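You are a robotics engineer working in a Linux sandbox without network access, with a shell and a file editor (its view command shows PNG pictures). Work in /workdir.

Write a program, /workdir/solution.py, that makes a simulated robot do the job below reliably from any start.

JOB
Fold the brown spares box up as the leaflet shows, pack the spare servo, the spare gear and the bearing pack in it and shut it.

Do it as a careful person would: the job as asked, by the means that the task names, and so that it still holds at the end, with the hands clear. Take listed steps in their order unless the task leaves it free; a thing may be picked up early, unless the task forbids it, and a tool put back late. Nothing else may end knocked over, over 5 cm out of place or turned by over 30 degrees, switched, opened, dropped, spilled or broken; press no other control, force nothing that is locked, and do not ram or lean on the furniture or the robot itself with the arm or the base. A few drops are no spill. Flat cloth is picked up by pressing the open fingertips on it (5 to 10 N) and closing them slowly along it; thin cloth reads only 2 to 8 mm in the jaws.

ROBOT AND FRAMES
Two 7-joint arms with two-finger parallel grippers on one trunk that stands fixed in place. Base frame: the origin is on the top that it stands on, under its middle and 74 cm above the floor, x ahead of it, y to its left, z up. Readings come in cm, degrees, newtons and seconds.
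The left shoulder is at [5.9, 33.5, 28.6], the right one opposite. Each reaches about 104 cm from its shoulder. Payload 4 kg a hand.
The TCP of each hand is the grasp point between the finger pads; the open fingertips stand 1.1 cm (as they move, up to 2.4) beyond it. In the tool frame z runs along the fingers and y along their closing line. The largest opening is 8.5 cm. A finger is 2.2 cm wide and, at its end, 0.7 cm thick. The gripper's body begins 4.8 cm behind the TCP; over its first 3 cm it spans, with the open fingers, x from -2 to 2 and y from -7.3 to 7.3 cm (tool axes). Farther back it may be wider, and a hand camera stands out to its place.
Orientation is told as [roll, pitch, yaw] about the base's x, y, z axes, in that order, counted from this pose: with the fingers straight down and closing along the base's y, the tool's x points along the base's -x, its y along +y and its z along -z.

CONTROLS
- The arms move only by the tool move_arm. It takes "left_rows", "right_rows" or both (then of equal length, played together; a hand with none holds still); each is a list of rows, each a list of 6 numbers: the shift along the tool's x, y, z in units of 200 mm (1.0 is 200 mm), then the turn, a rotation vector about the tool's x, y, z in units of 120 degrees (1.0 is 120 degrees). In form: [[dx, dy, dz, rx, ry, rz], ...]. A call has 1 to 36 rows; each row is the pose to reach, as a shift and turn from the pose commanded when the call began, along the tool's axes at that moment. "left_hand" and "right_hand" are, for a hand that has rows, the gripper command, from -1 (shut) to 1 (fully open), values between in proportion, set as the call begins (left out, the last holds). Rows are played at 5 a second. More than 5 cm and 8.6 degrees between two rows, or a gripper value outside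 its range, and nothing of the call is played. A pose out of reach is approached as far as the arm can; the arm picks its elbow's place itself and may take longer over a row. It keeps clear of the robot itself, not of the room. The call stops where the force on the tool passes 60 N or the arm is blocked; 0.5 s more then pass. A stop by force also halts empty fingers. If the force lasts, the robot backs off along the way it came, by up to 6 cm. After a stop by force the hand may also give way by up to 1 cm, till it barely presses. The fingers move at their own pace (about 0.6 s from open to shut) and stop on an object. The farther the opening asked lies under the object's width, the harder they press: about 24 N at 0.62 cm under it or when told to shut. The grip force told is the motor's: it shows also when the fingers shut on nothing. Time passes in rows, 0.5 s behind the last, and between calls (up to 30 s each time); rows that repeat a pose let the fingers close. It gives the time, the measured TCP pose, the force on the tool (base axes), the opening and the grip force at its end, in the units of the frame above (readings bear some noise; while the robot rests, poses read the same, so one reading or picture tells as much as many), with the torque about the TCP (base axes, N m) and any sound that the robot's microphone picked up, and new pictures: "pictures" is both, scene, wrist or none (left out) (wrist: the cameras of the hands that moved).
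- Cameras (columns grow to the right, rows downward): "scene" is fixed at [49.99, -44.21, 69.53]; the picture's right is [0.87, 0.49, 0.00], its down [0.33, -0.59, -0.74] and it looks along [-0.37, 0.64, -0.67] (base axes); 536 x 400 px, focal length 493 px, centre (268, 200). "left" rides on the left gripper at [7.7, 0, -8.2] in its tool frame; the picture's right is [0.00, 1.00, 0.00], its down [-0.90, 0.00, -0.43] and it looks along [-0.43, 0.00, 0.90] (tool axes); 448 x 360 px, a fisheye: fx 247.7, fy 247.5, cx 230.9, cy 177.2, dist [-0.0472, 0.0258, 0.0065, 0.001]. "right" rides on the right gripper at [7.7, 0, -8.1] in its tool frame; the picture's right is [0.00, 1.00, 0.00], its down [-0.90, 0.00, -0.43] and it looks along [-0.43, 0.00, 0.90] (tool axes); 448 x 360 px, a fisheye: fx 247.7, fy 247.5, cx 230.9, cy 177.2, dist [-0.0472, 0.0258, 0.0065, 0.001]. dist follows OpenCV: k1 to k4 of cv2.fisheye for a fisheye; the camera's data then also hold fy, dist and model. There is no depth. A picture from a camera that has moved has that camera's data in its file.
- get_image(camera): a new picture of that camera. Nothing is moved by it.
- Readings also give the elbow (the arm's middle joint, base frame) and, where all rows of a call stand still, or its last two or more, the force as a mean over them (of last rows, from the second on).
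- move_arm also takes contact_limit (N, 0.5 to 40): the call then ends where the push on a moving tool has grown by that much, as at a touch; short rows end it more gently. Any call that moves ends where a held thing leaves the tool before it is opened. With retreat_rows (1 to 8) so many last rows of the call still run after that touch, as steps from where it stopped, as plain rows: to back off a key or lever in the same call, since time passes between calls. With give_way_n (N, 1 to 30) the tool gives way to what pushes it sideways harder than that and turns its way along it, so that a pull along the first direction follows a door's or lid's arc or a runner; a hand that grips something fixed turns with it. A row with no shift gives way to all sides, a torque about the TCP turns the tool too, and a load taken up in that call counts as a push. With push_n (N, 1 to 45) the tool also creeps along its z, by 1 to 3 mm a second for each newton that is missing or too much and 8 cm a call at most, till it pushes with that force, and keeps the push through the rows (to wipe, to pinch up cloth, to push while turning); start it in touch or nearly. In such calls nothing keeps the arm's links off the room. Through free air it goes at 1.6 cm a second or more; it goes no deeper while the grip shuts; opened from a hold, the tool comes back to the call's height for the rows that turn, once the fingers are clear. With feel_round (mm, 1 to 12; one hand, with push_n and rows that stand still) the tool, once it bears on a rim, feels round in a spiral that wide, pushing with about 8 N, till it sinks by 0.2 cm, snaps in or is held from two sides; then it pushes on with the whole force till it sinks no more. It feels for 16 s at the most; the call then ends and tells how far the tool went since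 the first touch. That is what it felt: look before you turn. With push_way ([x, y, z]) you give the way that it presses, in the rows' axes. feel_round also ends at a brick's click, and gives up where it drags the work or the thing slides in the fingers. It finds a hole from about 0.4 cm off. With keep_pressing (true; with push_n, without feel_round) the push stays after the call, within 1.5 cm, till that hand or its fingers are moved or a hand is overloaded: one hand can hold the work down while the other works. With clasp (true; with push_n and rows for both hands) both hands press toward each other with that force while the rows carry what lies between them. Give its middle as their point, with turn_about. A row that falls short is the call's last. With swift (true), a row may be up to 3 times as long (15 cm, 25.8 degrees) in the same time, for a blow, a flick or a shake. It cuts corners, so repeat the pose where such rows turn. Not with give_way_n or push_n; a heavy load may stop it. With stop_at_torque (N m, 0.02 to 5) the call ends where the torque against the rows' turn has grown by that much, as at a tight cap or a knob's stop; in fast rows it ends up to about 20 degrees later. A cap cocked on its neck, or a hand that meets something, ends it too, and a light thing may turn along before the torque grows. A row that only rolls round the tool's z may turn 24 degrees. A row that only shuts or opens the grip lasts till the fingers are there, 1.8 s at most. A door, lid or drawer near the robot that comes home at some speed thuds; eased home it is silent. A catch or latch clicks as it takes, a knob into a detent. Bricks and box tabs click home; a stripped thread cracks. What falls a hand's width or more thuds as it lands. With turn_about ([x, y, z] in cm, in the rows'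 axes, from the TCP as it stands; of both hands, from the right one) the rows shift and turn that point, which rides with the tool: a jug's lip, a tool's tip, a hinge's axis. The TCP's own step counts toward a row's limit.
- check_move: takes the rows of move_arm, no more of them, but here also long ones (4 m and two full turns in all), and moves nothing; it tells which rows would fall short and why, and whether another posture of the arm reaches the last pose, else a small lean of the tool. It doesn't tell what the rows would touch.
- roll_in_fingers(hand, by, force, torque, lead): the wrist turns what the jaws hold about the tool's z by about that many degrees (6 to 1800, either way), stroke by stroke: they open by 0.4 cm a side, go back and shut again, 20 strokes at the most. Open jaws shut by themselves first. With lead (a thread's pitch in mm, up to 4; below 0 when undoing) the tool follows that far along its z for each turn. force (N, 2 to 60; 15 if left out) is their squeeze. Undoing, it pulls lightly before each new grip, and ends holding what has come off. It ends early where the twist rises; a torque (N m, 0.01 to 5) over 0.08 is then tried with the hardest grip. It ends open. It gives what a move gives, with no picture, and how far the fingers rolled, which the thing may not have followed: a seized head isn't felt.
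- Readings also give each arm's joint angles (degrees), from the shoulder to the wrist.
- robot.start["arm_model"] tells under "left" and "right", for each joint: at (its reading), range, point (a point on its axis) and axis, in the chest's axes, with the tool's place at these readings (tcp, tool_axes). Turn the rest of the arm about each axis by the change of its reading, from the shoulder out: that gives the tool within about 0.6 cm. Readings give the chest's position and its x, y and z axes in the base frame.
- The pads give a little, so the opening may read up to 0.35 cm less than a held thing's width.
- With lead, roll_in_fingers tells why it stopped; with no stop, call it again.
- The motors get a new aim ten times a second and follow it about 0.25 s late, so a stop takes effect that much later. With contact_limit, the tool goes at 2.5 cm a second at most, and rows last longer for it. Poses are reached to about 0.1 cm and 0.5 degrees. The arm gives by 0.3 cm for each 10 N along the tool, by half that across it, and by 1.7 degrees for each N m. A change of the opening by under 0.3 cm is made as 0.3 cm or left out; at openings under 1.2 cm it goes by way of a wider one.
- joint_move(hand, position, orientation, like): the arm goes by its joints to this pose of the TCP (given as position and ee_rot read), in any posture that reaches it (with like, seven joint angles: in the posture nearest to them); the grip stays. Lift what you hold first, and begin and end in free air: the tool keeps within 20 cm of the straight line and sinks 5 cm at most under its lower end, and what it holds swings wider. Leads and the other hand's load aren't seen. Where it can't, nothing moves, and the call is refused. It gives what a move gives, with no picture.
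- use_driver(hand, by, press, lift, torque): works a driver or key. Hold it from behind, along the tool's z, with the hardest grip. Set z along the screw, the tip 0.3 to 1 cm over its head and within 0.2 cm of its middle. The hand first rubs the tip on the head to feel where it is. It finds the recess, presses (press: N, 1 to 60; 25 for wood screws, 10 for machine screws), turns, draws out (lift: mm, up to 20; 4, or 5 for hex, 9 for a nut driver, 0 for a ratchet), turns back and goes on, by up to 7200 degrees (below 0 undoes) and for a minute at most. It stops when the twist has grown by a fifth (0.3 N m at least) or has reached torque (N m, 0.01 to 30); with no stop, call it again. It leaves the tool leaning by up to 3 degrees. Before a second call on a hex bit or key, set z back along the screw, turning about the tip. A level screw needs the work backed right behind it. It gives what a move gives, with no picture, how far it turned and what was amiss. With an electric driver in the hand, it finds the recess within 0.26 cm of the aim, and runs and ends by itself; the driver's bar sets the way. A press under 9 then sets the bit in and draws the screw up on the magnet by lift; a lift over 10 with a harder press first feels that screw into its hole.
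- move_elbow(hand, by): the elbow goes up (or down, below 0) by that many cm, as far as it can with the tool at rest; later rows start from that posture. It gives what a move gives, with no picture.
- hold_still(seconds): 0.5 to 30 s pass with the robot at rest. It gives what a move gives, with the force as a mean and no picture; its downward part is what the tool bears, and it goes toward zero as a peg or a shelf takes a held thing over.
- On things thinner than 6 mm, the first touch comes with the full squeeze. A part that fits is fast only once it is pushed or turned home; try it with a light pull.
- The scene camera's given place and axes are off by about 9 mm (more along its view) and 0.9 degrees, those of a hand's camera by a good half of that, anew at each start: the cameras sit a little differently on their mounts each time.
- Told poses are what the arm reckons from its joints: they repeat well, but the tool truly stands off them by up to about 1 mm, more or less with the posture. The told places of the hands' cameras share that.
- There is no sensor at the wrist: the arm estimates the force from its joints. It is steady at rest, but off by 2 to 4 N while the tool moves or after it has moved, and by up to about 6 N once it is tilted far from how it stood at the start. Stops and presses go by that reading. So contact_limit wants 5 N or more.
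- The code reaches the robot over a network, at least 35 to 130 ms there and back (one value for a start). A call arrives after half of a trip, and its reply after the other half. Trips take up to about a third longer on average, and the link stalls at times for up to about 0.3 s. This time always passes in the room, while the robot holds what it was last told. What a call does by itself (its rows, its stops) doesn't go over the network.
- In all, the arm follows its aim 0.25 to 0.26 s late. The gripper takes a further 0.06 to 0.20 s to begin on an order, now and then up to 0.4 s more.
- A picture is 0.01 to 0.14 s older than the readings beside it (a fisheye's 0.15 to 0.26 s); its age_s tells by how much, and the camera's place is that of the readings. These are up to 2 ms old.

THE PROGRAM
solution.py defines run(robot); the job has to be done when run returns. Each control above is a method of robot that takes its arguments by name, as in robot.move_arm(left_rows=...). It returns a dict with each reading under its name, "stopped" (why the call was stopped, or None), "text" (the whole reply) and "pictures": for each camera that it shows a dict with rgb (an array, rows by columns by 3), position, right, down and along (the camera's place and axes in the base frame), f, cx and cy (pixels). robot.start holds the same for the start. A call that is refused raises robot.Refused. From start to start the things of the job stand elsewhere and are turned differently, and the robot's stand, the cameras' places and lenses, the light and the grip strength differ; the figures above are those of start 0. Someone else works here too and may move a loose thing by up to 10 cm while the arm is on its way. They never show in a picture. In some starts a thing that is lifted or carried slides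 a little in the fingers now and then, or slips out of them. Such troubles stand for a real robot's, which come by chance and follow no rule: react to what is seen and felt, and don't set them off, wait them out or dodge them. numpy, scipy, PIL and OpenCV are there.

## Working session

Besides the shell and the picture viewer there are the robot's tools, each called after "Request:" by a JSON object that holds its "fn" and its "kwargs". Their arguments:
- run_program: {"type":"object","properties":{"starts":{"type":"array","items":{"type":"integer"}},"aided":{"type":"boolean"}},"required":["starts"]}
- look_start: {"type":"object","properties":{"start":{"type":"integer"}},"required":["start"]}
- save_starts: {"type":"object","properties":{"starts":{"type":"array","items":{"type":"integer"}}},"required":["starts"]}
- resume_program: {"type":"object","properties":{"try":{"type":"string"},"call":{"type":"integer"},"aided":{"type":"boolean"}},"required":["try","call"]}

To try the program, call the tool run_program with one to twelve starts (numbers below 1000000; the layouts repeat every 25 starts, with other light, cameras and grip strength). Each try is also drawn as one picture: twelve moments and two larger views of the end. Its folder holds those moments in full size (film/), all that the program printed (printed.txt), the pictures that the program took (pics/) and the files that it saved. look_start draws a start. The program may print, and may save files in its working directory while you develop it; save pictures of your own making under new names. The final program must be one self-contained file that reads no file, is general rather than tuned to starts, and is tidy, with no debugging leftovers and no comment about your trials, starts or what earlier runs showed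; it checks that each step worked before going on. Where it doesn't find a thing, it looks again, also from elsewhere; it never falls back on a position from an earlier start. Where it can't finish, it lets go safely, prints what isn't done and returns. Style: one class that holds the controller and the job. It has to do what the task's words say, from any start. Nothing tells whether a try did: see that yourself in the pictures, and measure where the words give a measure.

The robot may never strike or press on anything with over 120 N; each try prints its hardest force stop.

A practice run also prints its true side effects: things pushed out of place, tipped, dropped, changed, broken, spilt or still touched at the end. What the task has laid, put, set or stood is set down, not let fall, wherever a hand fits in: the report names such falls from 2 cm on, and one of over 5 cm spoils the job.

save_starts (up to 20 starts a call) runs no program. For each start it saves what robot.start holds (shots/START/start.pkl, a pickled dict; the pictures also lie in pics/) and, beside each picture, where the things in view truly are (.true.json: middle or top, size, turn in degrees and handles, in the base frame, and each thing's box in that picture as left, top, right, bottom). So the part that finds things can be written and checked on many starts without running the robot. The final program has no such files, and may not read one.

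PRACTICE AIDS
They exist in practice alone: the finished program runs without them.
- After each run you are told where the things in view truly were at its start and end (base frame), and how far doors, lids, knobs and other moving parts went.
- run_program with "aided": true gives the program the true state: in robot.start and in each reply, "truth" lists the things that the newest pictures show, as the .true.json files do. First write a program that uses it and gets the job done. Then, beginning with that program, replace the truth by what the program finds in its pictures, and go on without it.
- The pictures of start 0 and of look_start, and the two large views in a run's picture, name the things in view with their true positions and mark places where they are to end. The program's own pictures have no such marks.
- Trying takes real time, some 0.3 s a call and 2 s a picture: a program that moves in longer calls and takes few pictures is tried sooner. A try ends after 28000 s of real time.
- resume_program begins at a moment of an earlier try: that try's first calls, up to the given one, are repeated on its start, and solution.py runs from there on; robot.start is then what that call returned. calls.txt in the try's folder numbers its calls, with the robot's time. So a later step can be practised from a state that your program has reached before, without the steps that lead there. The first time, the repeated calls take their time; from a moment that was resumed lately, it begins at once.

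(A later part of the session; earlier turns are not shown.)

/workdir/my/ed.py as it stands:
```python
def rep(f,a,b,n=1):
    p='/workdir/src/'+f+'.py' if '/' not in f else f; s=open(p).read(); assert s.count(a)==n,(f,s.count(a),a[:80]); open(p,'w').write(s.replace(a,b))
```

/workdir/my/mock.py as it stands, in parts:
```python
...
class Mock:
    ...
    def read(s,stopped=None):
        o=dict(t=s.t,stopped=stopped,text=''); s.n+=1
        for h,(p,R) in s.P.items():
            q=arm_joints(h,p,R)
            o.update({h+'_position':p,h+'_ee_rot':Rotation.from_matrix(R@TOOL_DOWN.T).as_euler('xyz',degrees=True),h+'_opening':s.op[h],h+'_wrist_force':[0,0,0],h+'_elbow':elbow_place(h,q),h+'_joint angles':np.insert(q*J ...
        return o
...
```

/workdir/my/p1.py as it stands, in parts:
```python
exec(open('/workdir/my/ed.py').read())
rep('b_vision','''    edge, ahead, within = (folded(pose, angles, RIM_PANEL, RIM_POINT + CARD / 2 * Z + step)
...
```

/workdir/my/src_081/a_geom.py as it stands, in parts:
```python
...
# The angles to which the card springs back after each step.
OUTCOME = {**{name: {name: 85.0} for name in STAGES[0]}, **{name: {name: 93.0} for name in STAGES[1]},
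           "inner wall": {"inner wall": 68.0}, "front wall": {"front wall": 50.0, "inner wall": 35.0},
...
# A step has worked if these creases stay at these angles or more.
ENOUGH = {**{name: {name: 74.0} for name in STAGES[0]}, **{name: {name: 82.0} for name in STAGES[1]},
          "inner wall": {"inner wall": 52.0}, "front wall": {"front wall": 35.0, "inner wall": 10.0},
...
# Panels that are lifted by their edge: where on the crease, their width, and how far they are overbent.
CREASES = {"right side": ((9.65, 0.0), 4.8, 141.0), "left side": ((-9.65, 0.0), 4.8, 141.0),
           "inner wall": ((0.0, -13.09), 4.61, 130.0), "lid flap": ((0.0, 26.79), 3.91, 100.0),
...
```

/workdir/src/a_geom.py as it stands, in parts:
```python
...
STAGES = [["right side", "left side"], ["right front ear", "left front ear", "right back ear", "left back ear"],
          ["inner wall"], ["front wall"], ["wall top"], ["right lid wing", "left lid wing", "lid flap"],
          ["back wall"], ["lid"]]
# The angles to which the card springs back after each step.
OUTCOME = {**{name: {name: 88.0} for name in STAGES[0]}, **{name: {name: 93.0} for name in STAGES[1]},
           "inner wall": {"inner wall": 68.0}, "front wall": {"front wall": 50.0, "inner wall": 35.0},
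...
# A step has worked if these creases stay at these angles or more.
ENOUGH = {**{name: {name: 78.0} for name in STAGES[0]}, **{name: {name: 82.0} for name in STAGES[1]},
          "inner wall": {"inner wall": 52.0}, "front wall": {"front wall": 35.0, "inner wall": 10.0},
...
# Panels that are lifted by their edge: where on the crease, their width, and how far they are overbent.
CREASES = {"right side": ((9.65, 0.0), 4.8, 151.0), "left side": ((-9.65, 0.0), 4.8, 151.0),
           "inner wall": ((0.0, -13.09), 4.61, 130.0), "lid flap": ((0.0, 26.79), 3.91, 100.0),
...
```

```bash
cd /workdir && cat src/b_vision.py
```

```text
# --------------------------------------------------------------------------------------- vision
def chroma(rgb):
    """Brightness, and the shares of red over green and of green over blue."""
    light = rgb.sum(-1) + 20.0
    return light, (rgb[..., 0] - rgb[..., 1]) / light, (rgb[..., 1] - rgb[..., 2]) / light


def colour_gains(pictures):
    """The gains that take a camera's colour cast out, judged by the teal table top."""
    rgb = np.concatenate([picture["rgb"].reshape(-1, 3) for picture in pictures]).astype(float)
    light, warm, yellow = chroma(rgb)
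    teal = (warm < -0.07) & (yellow > -0.03) & (yellow < 0.08) & (light > 120)
    if teal.sum() < 2000:
        return np.ones(3)
    gains = TABLE_COLOUR / np.median(rgb[teal], 0)
    return (gains / gains[1]) ** [0.5, 1.0, 1.0]


def make_view(camera, picture, gains, mount, robot_balls):
    """A picture with its camera's data and its pixels sorted by colour, without the robot's own parts."""
    rgb = cv2.GaussianBlur((picture["rgb"] * gains).astype(np.float32), (0, 0), 0.7)
    view = SimpleNamespace(
        camera=camera, mount=mount, redness=rgb[..., 0] - rgb[..., 1], size=np.array(rgb.shape[1::-1]),
        position=np.array(picture["position"], float), axes=np.array([picture[k] for k in ("right", "down", "along")]),
        focal=np.array([picture["f"], picture.get("fy", picture["f"])]), centre=np.array([picture["cx"], picture["cy"]]),
        dist=np.array(picture["dist"]) if picture.get("model") == "fisheye" else None)
    hidden = np.zeros(rgb.shape[:2], np.uint8)
    for centre, radius in zip(*robot_balls):
        sight = centre - view.position
        if sight @ view.axes[2] > 0.3 * np.linalg.norm(sight) and np.linalg.norm(sight) > 1.5 * radius:
            across = unit(np.cross(sight, view.axes[0]))
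            rim = centre + 1.1 * radius * spin(unit(sight), np.arange(0.0, 360.0, 30.0)) @ across
            cv2.fillConvexPoly(hidden, np.clip(project(view, rim), -2e3, 2e3).astype(np.int32), 1)
    view.hidden = hidden > 0
    light, warm, yellow = chroma(rgb)
    colours = {"card": (warm > 0.03) & (warm < 0.17) & (yellow > 0.06) & (yellow < 0.19) & (light > 90),
               "paper": (warm > -0.02) & (warm < 0.12) & (yellow > 0.0) & (yellow < 0.18) & (light > 200)}
    view.colours = {name: mask & ~view.hidden for name, mask in colours.items()}
    view.colours.update({"table": (warm < -0.04) & (yellow > -0.01) & (yellow < 0.07) & (light > 70),
                         "spare servo": (yellow < -0.03) & (warm < 0.01) & (light > 130),
                         "spare gear": (warm > 0.2) & (yellow < 0.12) & (light > 70),
                         "bearing pack": (yellow > 0.21) & (warm > 0.02) & (warm < 0.25) & (light > 110)})
    # Card and robot in deep shade take on the items' hues, but not as vividly.
    view.vivid = {"spare servo": (light > 185) & (warm < -0.012), "spare gear": warm > 0.25, "bearing pack": yellow > 0.245}
    view.shade = np.log(light)
    return view


def camera_frame(view):
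    """The camera's place and axes, with the error of its mount taken out."""
    return view.position + view.mount[:3] @ view.axes, Rotation.from_rotvec(view.mount[3:], degrees=True).as_matrix() @ view.axes


def lens_stretch(dist, angle):
    return 1.0 + angle ** 2 * np.polyval(dist[::-1], angle ** 2)


def project(view, points):
    position, axes = camera_frame(view)
    local = (points - position) @ axes.T
    if view.dist is None:
        scale = 1.0 / np.maximum(local[..., 2], 1e-3)
    else:
        radius = np.maximum(np.hypot(local[..., 0], local[..., 1]), 1e-9)
        angle = np.minimum(np.arctan2(radius, local[..., 2]), 1.4)
        scale = angle * lens_stretch(view.dist, angle) / radius
    return view.centre + view.focal * local[..., :2] * scale[..., None]


def unproject(view, pixels, height):
    """Where the rays of pixels meet a level plane; far away if they do not."""
    position, axes = camera_frame(view)
    flat = (pixels - view.centre) / view.focal
    depth = np.ones(flat.shape[:-1])
    if view.dist is not None:
        angle = radius = np.maximum(np.linalg.norm(flat, axis=-1), 1e-9)
        for _ in range(5):
            angle = radius / lens_stretch(view.dist, angle)
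        depth = radius / np.tan(angle)
    rays = np.concatenate([flat, depth[..., None]], -1) @ axes
    return position + rays * ((height - position[2]) / np.minimum(rays[..., 2], -1e-3))[..., None]


def sample(image, pixels):
    """An image's values at pixels; zero outside it."""
    pixels = np.clip(pixels, -9.0, 9e3)
    return map_coordinates(image.astype(np.float32), [pixels[..., 1], pixels[..., 0]], order=1)


def inside(polygon, points):
    """How far points lie inside a convex, anticlockwise polygon."""
    along = unit(np.roll(polygon, -1, 0) - polygon)
    offset = points[..., None, :2] - polygon
    return (along[:, 0] * offset[..., 1] - along[:, 1] * offset[..., 0]).min(-1)


def find_table(views):
    """The corners of the table top, anticlockwise."""
    bare = np.zeros(GROUND.shape[:2], np.uint8)
    for view in views:
        seen = cv2.erode(view.colours["table"].astype(np.uint8), np.ones((3, 3), np.uint8))
        near = np.linalg.norm(GROUND - view.position, axis=-1) < 2.5 * view.position[2]
        bare |= (sample(seen, project(view, GROUND)) > 0.9) & near
    count, labels, stats, _ = cv2.connectedComponentsWithStats(cv2.morphologyEx(bare, cv2.MORPH_OPEN, np.ones((5, 5), np.uint8)))
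    large = [n for n in range(1, count) if stats[n, cv2.CC_STAT_AREA] > 200]
    if not large:
        return None
    corners = cv2.boxPoints(cv2.minAreaRect(GROUND[np.isin(labels, large)][:, :2].astype(np.float32))).astype(float)
    return corners if inside(corners, corners.mean(0)) > 0 else corners[::-1]


def over_table(view, table):
    """The pixels that would show the table if nothing stood on it."""
    return inside(table, unproject(view, np.stack(np.meshgrid(*map(np.arange, view.size)), -1), 0.0)) > 1.0


def search(views, evidence, points, weights, allowed, yaws):
    """Slide a set of weighted points over the table.  Returns poses that the evidence favours, best first."""
    rows, columns = np.nonzero(allowed)
    low, high = np.array([rows.min(), columns.min()]), np.array([rows.max(), columns.max()]) + 1
    reach = int(np.linalg.norm(points[:, :2], axis=1).max()) + 2
    ground = GROUND[0, 0] + np.stack(np.meshgrid(*[np.arange(a - reach, b + reach) for a, b in zip(low, high)], [0.0],
                                                 indexing="ij"), -1)[:, :, 0]
    levels = np.round(points[:, 2])
    maps = {}
    for z in np.unique(levels):
        votes = np.array([sample(image, project(view, ground + z * Z)) for view, image in zip(views, evidence)])
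        maps[z] = votes.sum(0) / ((np.abs(votes) > 0.2).sum(0, dtype=np.float32) + 0.5)
    barred = np.where(allowed[low[0]:high[0], low[1]:high[1]], 0.0, -np.inf).astype(np.float32)
    peaks = []
    for yaw in yaws:
        score = barred.copy()
        for (i, j), z, weight in zip(np.round(points @ spin(Z, yaw).T)[:, :2].astype(int) + reach, levels, weights):
            score += np.float32(weight) * maps[z][i:i + score.shape[0], j:j + score.shape[1]]
        cell = np.unravel_index(np.argmax(score), score.shape)
        peaks.append((score[cell], np.array([*GROUND[tuple(low + cell)][:2], yaw])))
    poses = []
    for _, pose in sorted(peaks, key=lambda peak: -peak[0]):
        if all(abs(wrap(pose[2] - other[2])) > 20 for other in poses):
            poses.append(pose)
    return poses


def find_walls(views, table):
    """The table's sides that run along a white wall: a point and the inward normal of each."""
    walls = []
    for a, b in zip(table, np.roll(table, -1, 0)):
        inward = np.cross(Z, unit(np.append(b - a, 0.0)))
        points = np.linspace([*a, 0.0], [*b, 0.0], 30) - 4.0 * inward + np.array([1.0, 4.0, 7.0])[:, None, None] * Z
        white, seen = 0.0, 1.0
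        for view in (view for view in views if view.camera in HANDS):
            pixels = project(view, points)
            white += sample(view.colours["paper"] & ~view.colours["card"], pixels).sum()
            seen += sample(~view.hidden, pixels).sum()
        if white > 0.45 * seen:
            walls.append((np.append(a, 0.0), inward))
    return walls


def find_leaflet(views, table, walls):
    """The easel's pose, with its back to a wall: its face must show paper, and the table must show round it."""
    face = [(x, EASEL_SLOPE * z - 9.65, z) for x in np.linspace(-20, 20, 9) for z in (1, 4, 10, 18, 25)]
    beside = [(x, EASEL_SLOPE * z - 9.65, z) for x in (-22.5, 22.5) for z in (1, 4, 10, 18)]
    before = [(x, -11.0, 0) for x in np.linspace(-20, 20, 9)]
    evidence = []
    for view in views:
        white = (view.colours["paper"] & ~view.colours["card"]).astype(np.uint8)
        printed = cv2.morphologyEx(white, cv2.MORPH_CLOSE, np.ones((25, 25), np.uint8)) & view.colours["card"]
        evidence.append((white | printed) * (0.5 + 0.5 * over_table(view, table)) - view.colours["table"] * 4.0)
    weights = [1.0] * len(face) + [-0.25] * len(beside + before)
    yaws = [yaw for yaw in range(-180, 180, 2) if not walls or any(heading(yaw - 90.0) @ inward > 0.75 for _, inward in walls)]
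    return search(views, evidence, np.array(face + beside + before), weights, inside(table, GROUND) > 8, yaws)[0]


def outline_points(spacing):
    """Points round every panel of the flat blank: name -> (points, outward directions)."""
    found = {}
    for name, (_, _, _, outline) in PANELS.items():
        corners = np.array([[x, y, 0.0] for x, y in outline])
        sense = np.sign(cv2.contourArea(corners[:, :2].astype(np.float32), oriented=True))
        points, outward = [], []
        for a, b in zip(corners, np.roll(corners, -1, 0)):
            length = np.linalg.norm(b - a)
            for t in np.linspace(0.5, length - 0.5, int(length / spacing) + 1) / length if length > 1.5 else ():
                points.append(a + t * (b - a)), outward.append(sense * np.cross(unit(b - a), Z))
        found[name] = (np.array(points), np.array(outward))
    return found


RIM = outline_points(0.8)
RIM_PANEL = np.concatenate([[n] * len(points) for n, (points, _) in enumerate(RIM.values())])
RIM_POINT, RIM_OUTWARD = (np.concatenate(part) for part in zip(*RIM.values()))


def rim_creases():
    """For each point of the rim, the number of the panel whose crease it lies on, or -1 on a cut edge."""
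    found = np.full(len(RIM_POINT), -1)
    for n, (_, crease, outward, outline) in list(enumerate(PANELS.values()))[1:]:
        along = (RIM_POINT[:, :2] > np.min(outline, 0) - 0.1) & (RIM_POINT[:, :2] < np.max(outline, 0) + 0.1)
        found[along.all(1) & (np.abs((RIM_POINT - [*crease, 0.0]) @ outward) < 0.2)] = n
    return found


RIM_CREASE = rim_creases()


def folded(pose, angles, panels, points):
    """Points of the flat blank, each on the panel of that number, in the base frame."""
    rotations, shifts = (np.array(part) for part in zip(*fold(angles).values()))
    return to_world(pose, np.einsum("nij,...nj->...ni", rotations[panels], points) + shifts[panels])


def box_rim(angles):
    """Points round all the panels, in the box frame."""
    return folded((0, 0, 0), angles, RIM_PANEL[::3], RIM_POINT[::3])


def search_box(views, table, angles, near=None):
    """The box's likeliest poses, anywhere on the table or within some way of a pose."""
    within, beyond = (folded((0, 0, 0), angles, RIM_PANEL, RIM_POINT + step * RIM_OUTWARD)[::2] for step in (-0.7, 1.5))
    beyond = beyond[(beyond[:, 2] < 1.0) & (cdist(beyond[:, :2], within[:, :2]).min(1) > 2.0)]
    beyond = beyond[(np.abs(beyond[:, 0]) > 10.0) | (np.abs(beyond[:, 1]) > 8.0)]
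    evidence = [(view.colours["card"] & over_table(view, table)) - 1.5 * view.colours["table"] for view in views]
    allowed, yaws = inside(table, GROUND) > 2, np.arange(-180.0, 180.0, 4.0)
    if near is not None:
        allowed &= np.linalg.norm(GROUND[..., :2] - near[:2], axis=-1) < 16
        yaws = near[2] + np.arange(-45.0, 46.0, 3.0)
    return search(views, evidence, np.concatenate([within, beyond]), [1.0] * len(within) + [-1.0] * len(beyond), allowed, yaws)


def silhouette(view, pose, angles):
    """The box's edges that this view shows against the background: panels, flat points, pixels, normals."""
    faces = np.array([0.0, CARD])[:, None, None] * Z
    edge, within, ahead = (project(view, folded(pose, angles, RIM_PANEL, RIM_POINT + step + faces))
                           for step in (0.0, -0.3 * RIM_OUTWARD, 0.1 * np.cross(Z, RIM_OUTWARD)))
    normals = unit((ahead - edge)[0, :, ::-1] * [1, -1])
    normals *= np.sign(((edge - within)[0] * normals).sum(-1))[:, None]
    upper = ((edge[1] - edge[0]) * normals).sum(-1) > 0
    pixels = np.where(upper[:, None], edge[1], edge[0])
    mask = np.zeros(view.size[::-1], np.uint8)
    for n, (_, _, _, outline) in enumerate(PANELS.values()):
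        corners = np.array([[x, y, CARD / 2] for x, y in outline])
        loop = np.linspace(corners, np.roll(corners, -1, 0), 6, axis=1).reshape(-1, 3)
        loop = project(view, folded(pose, angles, np.full(len(loop), n), loop))
        cv2.fillPoly(mask, [np.round(np.clip(loop, -2e3, 2e3) * 8).astype(np.int32)], 1, shift=3)
    covered = sample(mask, pixels + np.array([2.0, 3.5, 5.0])[:, None, None] * normals).max(0) > 0.5
    keep = ~covered & (pixels > 4).all(-1) & (pixels < view.size - 5).all(-1)
    return RIM_PANEL[keep], (RIM_POINT + upper[:, None] * CARD * Z)[keep], pixels[keep], normals[keep]


def match_edges(view, pose, angles, reach):
    """Look along each silhouette normal, within reach cm, for the step from card to table.

    Returns the edges for which one was found, with the pixels found, and how many edges are
    at odds with the picture: they have the table on both sides or nowhere near.
    """
    panels, points, pixels, normals = silhouette(view, pose, angles)
    scale = view.focal[0] / np.linalg.norm(folded(pose, angles, panels, points) - view.position, axis=-1)
    span = np.maximum(reach * scale, 2.0)
    steps = np.arange(-np.ceil(span.max(initial=2.0)) - 4, np.ceil(span.max(initial=2.0)) + 4.1, 0.5)
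    line = pixels[:, None] + steps[:, None] * normals[:, None]
    redness, card, table = (sample(image, line) for image in (view.redness, view.colours["card"], view.colours["table"]))
    slope = np.roll(redness, 2, 1) - np.roll(redness, -2, 1)
    valid = (np.roll(card, 6, 1) > 0.5) & (np.roll(table, -6, 1) > 0.5) & (np.abs(steps) <= span[:, None])
    valid &= (slope >= np.roll(slope, 1, 1)) & (slope >= np.roll(slope, -1, 1)) & (slope > 6)
    at = np.argmin(np.where(valid, np.abs(steps), 1e3), axis=1)
    found, rows = valid.any(1), np.arange(len(at))
    before, peak, after = (slope[rows, (at + k) % len(steps)] for k in (-1, 0, 1))
    offset = steps[at] + 0.25 * (before - after) / np.minimum(before - 2 * peak + after, -1e-6)
    middle = len(steps) // 2
    missing = ~found & (table[:, middle - 8:middle - 3].min(1) > 0.5)
    return (panels[found], points[found], (pixels + offset[:, None] * normals)[found], normals[found]), panels[missing]


def fit_box(views, pose, angles, free, reaches=(1.5, 0.8, 0.4, 0.3), tune=False):
    """Fit the box's pose and its free creases (name -> how far each may be off) to the views' edges.

    With tune, the errors of the cameras' mounts are fitted too, and left in the views.
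    """
    cameras = sorted({view.camera for view in views}) if tune else []
    start = np.concatenate([pose, [angles.get(name, 0.0) for name in free], np.zeros(6 * len(cameras))])
    leeway = np.concatenate([[5.0, 5.0, 15.0], list(free.values()), *(MOUNT_ERROR[camera] for camera in cameras)])

    def unpack(values):
        for view in views if tune else ():
            view.mount = values[3 + len(free):].reshape(-1, 6)[cameras.index(view.camera)]
        return values[:3], {**angles, **dict(zip(free, values[3:]))}

    def errors(values):
        state = unpack(values)
        edges = [((project(view, folded(*state, panels, points)) - pixels) * normals).sum(-1)
                 for view, ((panels, points, pixels, normals), _) in zip(views, matches)]
        return np.concatenate([*edges, 2.0 * (values - start) / leeway])

    values = start
    for reach in reaches:
        matches = [match_edges(view, *unpack(values), reach) for view in views]
        result = least_squares(errors, values, loss="soft_l1", f_scale=max(0.7, 3.0 * reach), x_scale=leeway, max_nfev=8)
        values = result.x
    pose, angles = unpack(values)
    doubt = 2.0 * np.sqrt(np.diag(np.linalg.inv(result.jac.T @ result.jac)))
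    found = np.bincount(np.concatenate([edges[0] for edges, _ in matches]), minlength=len(PANELS))
    missing = np.bincount(np.concatenate([panels for _, panels in matches]), minlength=len(PANELS))
    return SimpleNamespace(pose=pose, angles=angles, found=dict(zip(PANELS, found)), missing=dict(zip(PANELS, missing)),
                           doubt=dict(zip(["x", "y", "yaw", *free], doubt)), error=np.median(np.abs(result.fun)))


def merit(fit):
    return sum(fit.found.values()) - 2 * sum(fit.missing.values())


def is_sound(fit):
    found, missing = sum(fit.found.values()), sum(fit.missing.values())
    return found > 60 and missing < 0.15 * found and max(fit.doubt["x"], fit.doubt["y"]) < 0.3


def locate_box(views, table, angles, near=None):
    """Search for the box, and fit the likeliest of its poses."""
    fits = (fit_box(views, pose, angles, {}, reaches=(1.5, 0.8)) for pose in search_box(views, table, angles, near)[:3])
    return fit_box(views, max(fits, key=merit).pose, angles, {})


def in_sight(view, pose, angles, points):
    """Whether no panel stands between the camera and each point."""
    eye, local = to_local(pose, view.position), to_local(pose, points)
    clear = np.ones(len(points), bool)
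    for name, (rot, shift) in fold(angles).items():
        a, b = ((place - shift) @ rot - CARD / 2 * Z for place in (local, eye))
        hit = (a + (b - a) * (a[:, 2] / (a[:, 2] - b[2]))[:, None])[:, :2]
        within = (hit > np.min(PANELS[name][3], 0)) & (hit < np.max(PANELS[name][3], 0))
        clear &= ~(within.all(1) & (a[:, 2] * np.sign(b[2]) < -0.1))
    return clear


def likeness(views, pose, angles):
    """How well a state of the box fits: its cut edges and folds show as lines, and its panels not as table."""
    marked = np.array([angles.get(name, 0.0) > 30 for name in PANELS] + [True])[RIM_CREASE]
    edge, ahead, within, above = (folded(pose, angles, RIM_PANEL, RIM_POINT + CARD / 2 * Z + step)
                                  for step in (0.0, 0.1 * np.cross(Z, RIM_OUTWARD), -0.6 * RIM_OUTWARD, Z))
    score = 0.0
    for view in views:
        pixels = project(view, edge)
        normals = unit((project(view, ahead) - pixels)[:, ::-1] * [1, -1])
        span = 0.5 + CARD * view.focal[0] / np.linalg.norm(edge - view.position, axis=-1)
        line = pixels + np.linspace(-1, 1, 9)[:, None, None] * span[:, None] * normals
        seen = marked & (sample(~view.hidden, line).min(0) > 0.9) & in_sight(view, pose, angles, edge)
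        contrast = np.minimum(np.ptp(sample(view.shade, line), axis=0) / 0.2, 1.0)
        # The edge of a panel that is seen edge-on shares its line with the crease.
        facing = np.where(RIM_CREASE < 0, np.abs(dot(above - edge, unit(edge - view.position))), 1.0)
        score += 2.0 * (seen * np.minimum(contrast - 0.6, 1.5 * facing) - sample(view.colours["table"], project(view, within))).sum()
    return score


def read_creases(views, pose, guess, names):
    """Turn the named creases one by one to where they fit best; unseen ones stay as guessed."""
    angles, trials = dict(guess), np.arange(-6.0, 125.0, 2.0)
    for name in names + names[:-1]:
        scores = np.array([likeness(views, pose, {**angles, name: a}) for a in trials])
        scores -= 0.25 * np.minimum(np.abs(trials - guess.get(name, 0.0)), 30.0)
        angles[name] = float(trials[np.argmax(np.convolve(scores - scores.min(), [1, 2, 3, 2, 1], "same"))])
    return angles


def read_box(views, guesses, names, near, table=None):
    """The box's likeliest state, from guesses at its creases; with the table given, its pose is searched for."""
    fits = []
    for guess in guesses:
        pose = near if table is None else locate_box(views, table, guess, near).pose
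        for _ in range(4):
            fit = fit_box(views, pose, guess, {})
            if np.abs(fit.pose - pose) @ [1.0, 1.0, 0.2] < 0.6:
                break
            pose = fit.pose
        if names:
            fit = fit_box(views, fit.pose, read_creases(views, fit.pose, guess, names), dict.fromkeys(names, 3.0))
        fits.append(fit)
    return max(fits, key=lambda fit: likeness(views, fit.pose, fit.angles) + 8.0 * (fit is fits[0]))


def item_corners(name):
    """The corners of the coloured part of an item."""
    length, width, heights = ITEMS[name].patch
    if name == "spare gear":
        ring = heading(np.arange(0.0, 360.0, 15.0)) * length / 2
    else:
        ring = np.array([[x * length / 2, y * width / 2, 0.0] for x in (-1, 1) for y in (-1, 1)])
    return np.concatenate([ring + z * Z for z in heights])


def sightings(views, name, table):
    """The poses in which the views show an item, each with how good it is in cm."""
    directions, corners = heading(np.arange(0.0, 360.0, 15.0))[:, :2], item_corners(name)
    length, width, heights = ITEMS[name].patch
    for view in views:
        mask = cv2.morphologyEx(view.colours[name].astype(np.uint8), cv2.MORPH_CLOSE, np.ones((3, 3), np.uint8))
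        for contour in cv2.findContours(mask, cv2.RETR_EXTERNAL, cv2.CHAIN_APPROX_NONE)[0]:
            pixels = contour[:, 0].astype(float)
            top = unproject(view, pixels, heights[-1])
            area = cv2.contourArea(cv2.convexHull(top[:, :2].astype(np.float32))) / (length * width)
            cut = pixels.min() < 1 or (pixels > view.size - 2).any() or sample(view.hidden, pixels).mean() > 0.2
            grazing = np.linalg.norm(top.mean(0) - view.position) > 2.6 * (view.position[2] - 1.0)
            if cut or grazing or not 0.4 < area < 3.0 or inside(table, top.mean(0)) < 0:
                continue
            blob = (cv2.drawContours(np.zeros_like(mask), [contour], 0, 1, -1) > 0) & view.colours[name]
            if view.vivid[name][blob].mean() < 0.35:
                continue
            extent = (pixels @ directions.T).max(0)
            scale = view.focal[0] / np.linalg.norm(top.mean(0) - view.position)

            def errors(values):
                return np.append((project(view, to_world(values[:3], corners)) @ directions.T).max(0) + values[3] - extent, values[3])

            result = min((least_squares(errors, [*top.mean(0)[:2], yaw, 0.0], x_scale=[1, 1, 20, 1], max_nfev=15)
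                          for yaw in (0, 60, 120)), key=lambda r: r.cost)
            misfit = np.sqrt(np.mean(result.fun ** 2))
            if misfit < 0.7 + 0.12 * scale:
                yield result.x[:3], (misfit + (1.5 if view.camera == "scene" else 0.8)) / scale
```

```bash
cd /workdir && python - <<'E'
exec(open('/workdir/my/ed.py').read())
rep('a_geom','"right side": ((9.65, 0.0), 4.8, 151.0), "left side": ((-9.65, 0.0), 4.8, 151.0)','"right side": ((9.65, 0.0), 4.8, 141.0), "left side": ((-9.65, 0.0), 4.8, 141.0)')
rep('a_geom','{name: {name: 88.0} for name in STAGES[0]}','{name: {name: 85.0} for name in STAGES[0]}')
rep('a_geom','{name: {name: 78.0} for name in STAGES[0]}','{name: {name: 74.0} for name in STAGES[0]}')
E
diff <(cat my/src_081/a_geom.py) src/a_geom.py | head -40; cat my/dev.py | head -150; cat my/jv.py
```

```text
102,103c102,103
< # Those to which it springs back where the tabs have not caught.
< SETBACK = {"wall top": {"front wall": 52.0, "wall top": 39.0, "inner wall": 72.0}}
---
> # Those of an inner wall that has been rolled over, but whose tabs have not caught.
> UNLATCHED = {"front wall": 52.0, "wall top": 39.0, "inner wall": 72.0}
107,109c107,109
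<           "wall top": {"front wall": 78.0}, "right lid wing": {"right lid wing": 80.0},
<           "left lid wing": {"left lid wing": 80.0}, "lid flap": {"lid flap": 28.0},
<           "back wall": {"back wall": 25.0, "lid": -10.0}, "lid": {"back wall": 80.0, "lid": 82.0}}
---
>           "wall top": {"front wall": 78.0, "right side": 70.0, "left side": 70.0},
>           "right lid wing": {"right lid wing": 80.0}, "left lid wing": {"left lid wing": 80.0},
>           "lid flap": {"lid flap": 28.0}, "back wall": {"back wall": 25.0, "lid": -10.0}, "lid": {"back wall": 80.0, "lid": 82.0}}
275a276,280
> 
> 
> def arms_gap(a, b):
>     """The gap between the two arms' balls; the controller keeps the thick links farther off than the hands."""
>     return ball_gap(*((centres, radii + 1.0 * (radii > 4.5)) for centres, radii in (a, b)))


# ---- dev only
import pickle, time, base64, zlib, traceback
np.set_printoptions(suppress=True, linewidth=200, precision=1)
USE_TRUTH = False
REC = []; LOG = []; _print = print
def print(*a): LOG.append(' '.join(map(str, a)))
def gapinfo(o):
    B = []
    for h in HANDS:
        R = Rotation.from_euler('xyz', o[h + '_ee_rot'], degrees=True).as_matrix() @ TOOL_DOWN; p = np.array(o[h + '_position'])
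        B.append((arm_balls(h, p, R, o[h + '_opening'], np.array(o[h + '_elbow'])), arm_balls(h, p, R, o[h + '_opening'])))
    g = cdist(B[0][0][0], B[1][0][0]) - B[0][0][1][:, None] - B[1][0][1]; i, j = np.unravel_index(np.argmin(g), g.shape)
    return f'gap {g.min():.1f} balls {i} {j} model {ball_gap(B[0][1], B[1][1]):.1f} j3 {o["left_joint angles"][2]} {o["right_joint angles"][2]}'
class Spy:
    def __init__(s, robot):
        s._r = robot; s.start = robot.start; s.Refused = robot.Refused; s.n = 0; s.T = {}; s.fresh = set(); s.note(robot.start)
    def note(s, o):
        for t in o.get('truth', []): s.T[t['name']] = t; s.fresh.add(t['name'])
    def __getattr__(s, k):
        f = getattr(s._r, k)
        def g(**a):
            s.n += 1; o = f(**a); s.note(o); t = o.get('text', '')
            for l in t.split('\n'):
                if 'heard' in l: print('   ', s.n, l[:100])
                if 'out of reach' in l and k != 'move_elbow': print('   ', s.n, 'SHORT', l[:200])
            st = o.get('stopped')
            if 'other arm' in t and k != 'check_move': print('    NOTE', gapinfo(o))
            if st and 'as was asked' not in st: print('   ', s.n, 'STOP', st[:150])
            return o
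        return g
    def box(s):
        t = s.T.get('brown spares box')
        if t is None: return None, {}
        return np.array([*t['centre'][:2], t['yaw']]), {n[17:]: t['now'] for n, t in s.T.items() if 'now' in t and n in s.fresh and n.startswith('brown')}
def short(n): return ''.join(x[0] for x in n.split()) if ' ' in n else n
def wrapm(name, fn):
    old = getattr(BoxPacker, name); setattr(BoxPacker, name, lambda s, *a, **k: fn(old, s, *a, **k))
def _shoot(old, s, *a, **k):
    s.robot.fresh = set(); out = old(s, *a, **k); s.shots = out
    if len(out) == 3: s.first = out
    return out
wrapm('shoot', _shoot)
def _look(old, s, step=None):
    prior = (s.pose.copy(), dict(s.angles)); names = ENOUGH.get(step, ()); n0 = s.robot.n
    try: old(s, step)
    finally:
        p, A = s.robot.box()
        REC.append(dict(shots=[(c, {**q, 'rgb': cv2.imencode('.jpg', q['rgb'], [1, 97])[1]}, b) for c, q, b in s.first], prior=prior, step=step, truth=(p, A), gains=s.gains, mounts=dict(s.mounts), table=s.table,
                        items={n: s.robot.T.get(n) for n in ITEMS}, n=s.robot.n))
    if s.robot.n > n0 + 4: print('  NOTE look took', s.robot.n - n0, 'calls')
    if p is not None:
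        d = wrap(s.pose - p)
        if step or np.abs(d) @ [1, 1, .2] > 0.5:
            print('  look', s.robot.n, p, 'err', d.round(2).tolist(), s.robot.T['brown spares box']['tilt'] or '', {short(k): (round(float(s.angles.get(k, 0))), round(v)) for k, v in A.items() if k in names or abs(v - s.angles.get(k, 0)) > 9})
    elif step: print('  look', s.robot.n, s.pose, {short(k): round(float(s.angles.get(k, 0))) for k in names})
wrapm('look', _look)
def _cal(old, s, views):
    ok = old(s, views); p, _ = s.robot.box()
    if not ok or p is not None and np.abs(wrap(s.pose - p)) @ [1, 1, .2] > 0.6: print('  calibrate', ok, s.pose, p)
    return ok
wrapm('calibrate', _cal)
def _plan(old, s):
    t = time.time(); old(s); o = ''; last = None
    for p in s.plan:
        if last is None or (p.pose != last).any(): o += f' | {p.pose.round()}'
        last = p.pose; o += f" {short(p.name)}:{p.cost:.0f}"
    print('plan', s.pose.round(), f'{time.time() - t:.0f}s', o)
wrapm('make_plan', _plan)
def _tow(old, s, goal):
    a = s.pose; old(s, goal); print('  tow', s.robot.n, a.round(), '->', s.pose, 'goal', goal.pose.round())
wrapm('tow', _tow)
def _carry(old, s, name, *a):
    p = s.items[name]; r = old(s, name, *a); t = s.robot.T.get(name)
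    print('  carry', s.robot.n, name, p.round(), '->', s.items[name], r, t and (t['centre'], t['tilt'])); return r
wrapm('carry', _carry)
KEYS = ('gains', 'mounts', 'table', 'pose', 'angles', 'items', 'packed', 'done', 'plan')
STATES = {}
def keep(s):
    STATES[s.robot.n + getattr(s, 'n0', 0)] = pickle.dumps(({k: getattr(s, k) for k in KEYS}, ROOM, s.position, s.turn))
def _fold(old, s, attempt):
    keep(s); print(f'== {s.robot.n + getattr(s, "n0", 0)} {s.plan[0].name} t={s.reading["t"]:.0f}'); r = old(s, attempt)
    if not r[1]: print('  FAILED', r[0])
    return r
def _engage(old, s):
    hand, i, k = old(s); st = s.steps[s.plan[0].name]; f = lambda v: ' '.join(f'{x:.1f}' for x in v)
    print('  by', hand, 'x', f(st.work.turns[i, 0][:, 0]), 'z', f(st.work.turns[i, 0][:, 2]), 'hold', f(st.hold.places[k, -1]), 'z', f(st.hold.turns[k, 0][:, 2])); return hand, i, k
wrapm('engage', _engage)
wrapm('fold_next', _fold)
def _pack(old, s, name):
    keep(s); print(f'== {s.robot.n + getattr(s, "n0", 0)} pack {name}'); return old(s, name)
wrapm('pack', _pack)
def _over(old, s, hand, seconds):
    old(s, hand, seconds)
    if VERBOSE: print('  top', hand, s.force(hand))
wrapm('overbend', _over)
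VERBOSE = False
ROOM = None; _rd = room_distances
def room_distances(*a):
    global ROOM
    ROOM = a; return _rd(*a)
def dev_run(robot, body, state=None):
    global ROOM
    b = BoxPacker(Spy(robot)); t0 = time.time()
    if state:
        b.n0, blob = state; d, ROOM, b.position, b.turn = pickle.loads(zlib.decompress(base64.b64decode(blob))); b.__dict__.update(d); b.room = _rd(*ROOM)
    try: body(b); print('FINISHED'); _print('FINISHED')
    except Exception as e:
        print('UNFINISHED', repr(e), b.robot.n, [f'{f.name}:{f.lineno}' for f in traceback.extract_tb(e.__traceback__) if f.name[0] not in '<_'][2:]); _print(LOG[-1][:300])
    finally:
        print(f't={b.reading["t"]:.0f} calls={b.robot.n} real={time.time() - t0:.0f}')
        open('log.txt', 'w').write('\n'.join(LOG) + '\n'); pickle.dump(REC, open('rec.pkl', 'wb')); pickle.dump(STATES, open('states.pkl', 'wb'))
def rd(s, h, tag='', cams=()):
    u = spin(Z, s.pose[2]); p, R = s.measured(h); s.robot.fresh = set()
    for c in cams: s.robot.get_image(camera=c)
    q, A = s.robot.box(); o = ''
    if cams:
        o = f"box {to_local(s.pose, [*q[:2], 0])[:2].round(1).tolist()} " + str({short(k): round(v) for k, v in A.items() if abs(v - s.seen.get(k, -9)) > 1.5 and (k in s.seen or abs(v) > 2)}).replace("'", '')
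        s.seen.update({k: v for k, v in A.items() if abs(v - s.seen.get(k, -9)) > 1.5})
    print(tag, 'tip', to_local(s.pose, p + TIP * R[:, 2]).round(2).tolist(), 'lag', ((s.position[h] - p) @ u).round(2).tolist(), 'F', s.force(h) @ u, o)
BoxPacker.seen = {}
def _feel(old, s, hand, place, outward, force):
    r = old(s, hand, place, outward, force); p = s.measured(hand)[0]
    e = float((p - place) @ outward + EDGE_GAP)
    print('  edge', r, round(e, 2), 'lag', round(float((p - s.position[hand]) @ outward), 2), 'z', round(float((p - place)[2]), 2), 'F', round(float(s.force(hand) @ outward), 1), round(float(s.force(hand)[2]), 1), 'NOTE' if abs(e) > 0.7 or not r else ''); return r
wrapm('feel_edge', _feel)
def _hold(old, s, hand, place, way, force):
    r = old(s, hand, place, way, force); u = spin(Z, s.pose[2]); o = ''
    if HOLDLOG:
        s.robot.get_image(camera='scene'); q, _ = s.robot.box()
        if q is not None: o = f'box {to_local(s.pose, [*q[:2], 0])[:2].round(2).tolist()} {wrap(q[2] - s.pose[2]):.1f}'
    print('  hold', 'NOTE none' if r is None else (r @ u)[:2].round(2).tolist(), s.force(hand) @ u, o); return r
wrapm('take_hold', _hold)
HOLDLOG = False
def _nudge(old, s, name):
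    p = s.items[name]; r = old(s, name); t = s.robot.T.get(name)
    print('  NOTE nudge', s.robot.n, name, p.round(), '->', s.items[name], r, t and (t['centre'], t['tilt'])); return r
wrapm('nudge', _nudge)
def _seek(old, s, name):
    print('  NOTE seek', s.robot.n, name); old(s, name)
wrapm('seek_item', _seek)
def _roll(old, s, hand, places):
    s.peak = 0; r = old(s, hand, places); print('  roll', r, 'peak', round(s.peak), 'NOTE' if s.peak > 25 or not r else ''); return r
wrapm('roll_over', _roll)
def _play(old, s, hand, *a, **k):
    r = old(s, hand, *a, **k); s.peak = max(getattr(s, 'peak', 0), s.force(hand)[2]); return r
wrapm('play', _play)
def run(robot): dev_run(robot, BoxPacker.do_steps if STATE else BoxPacker.do_job, STATE)
```

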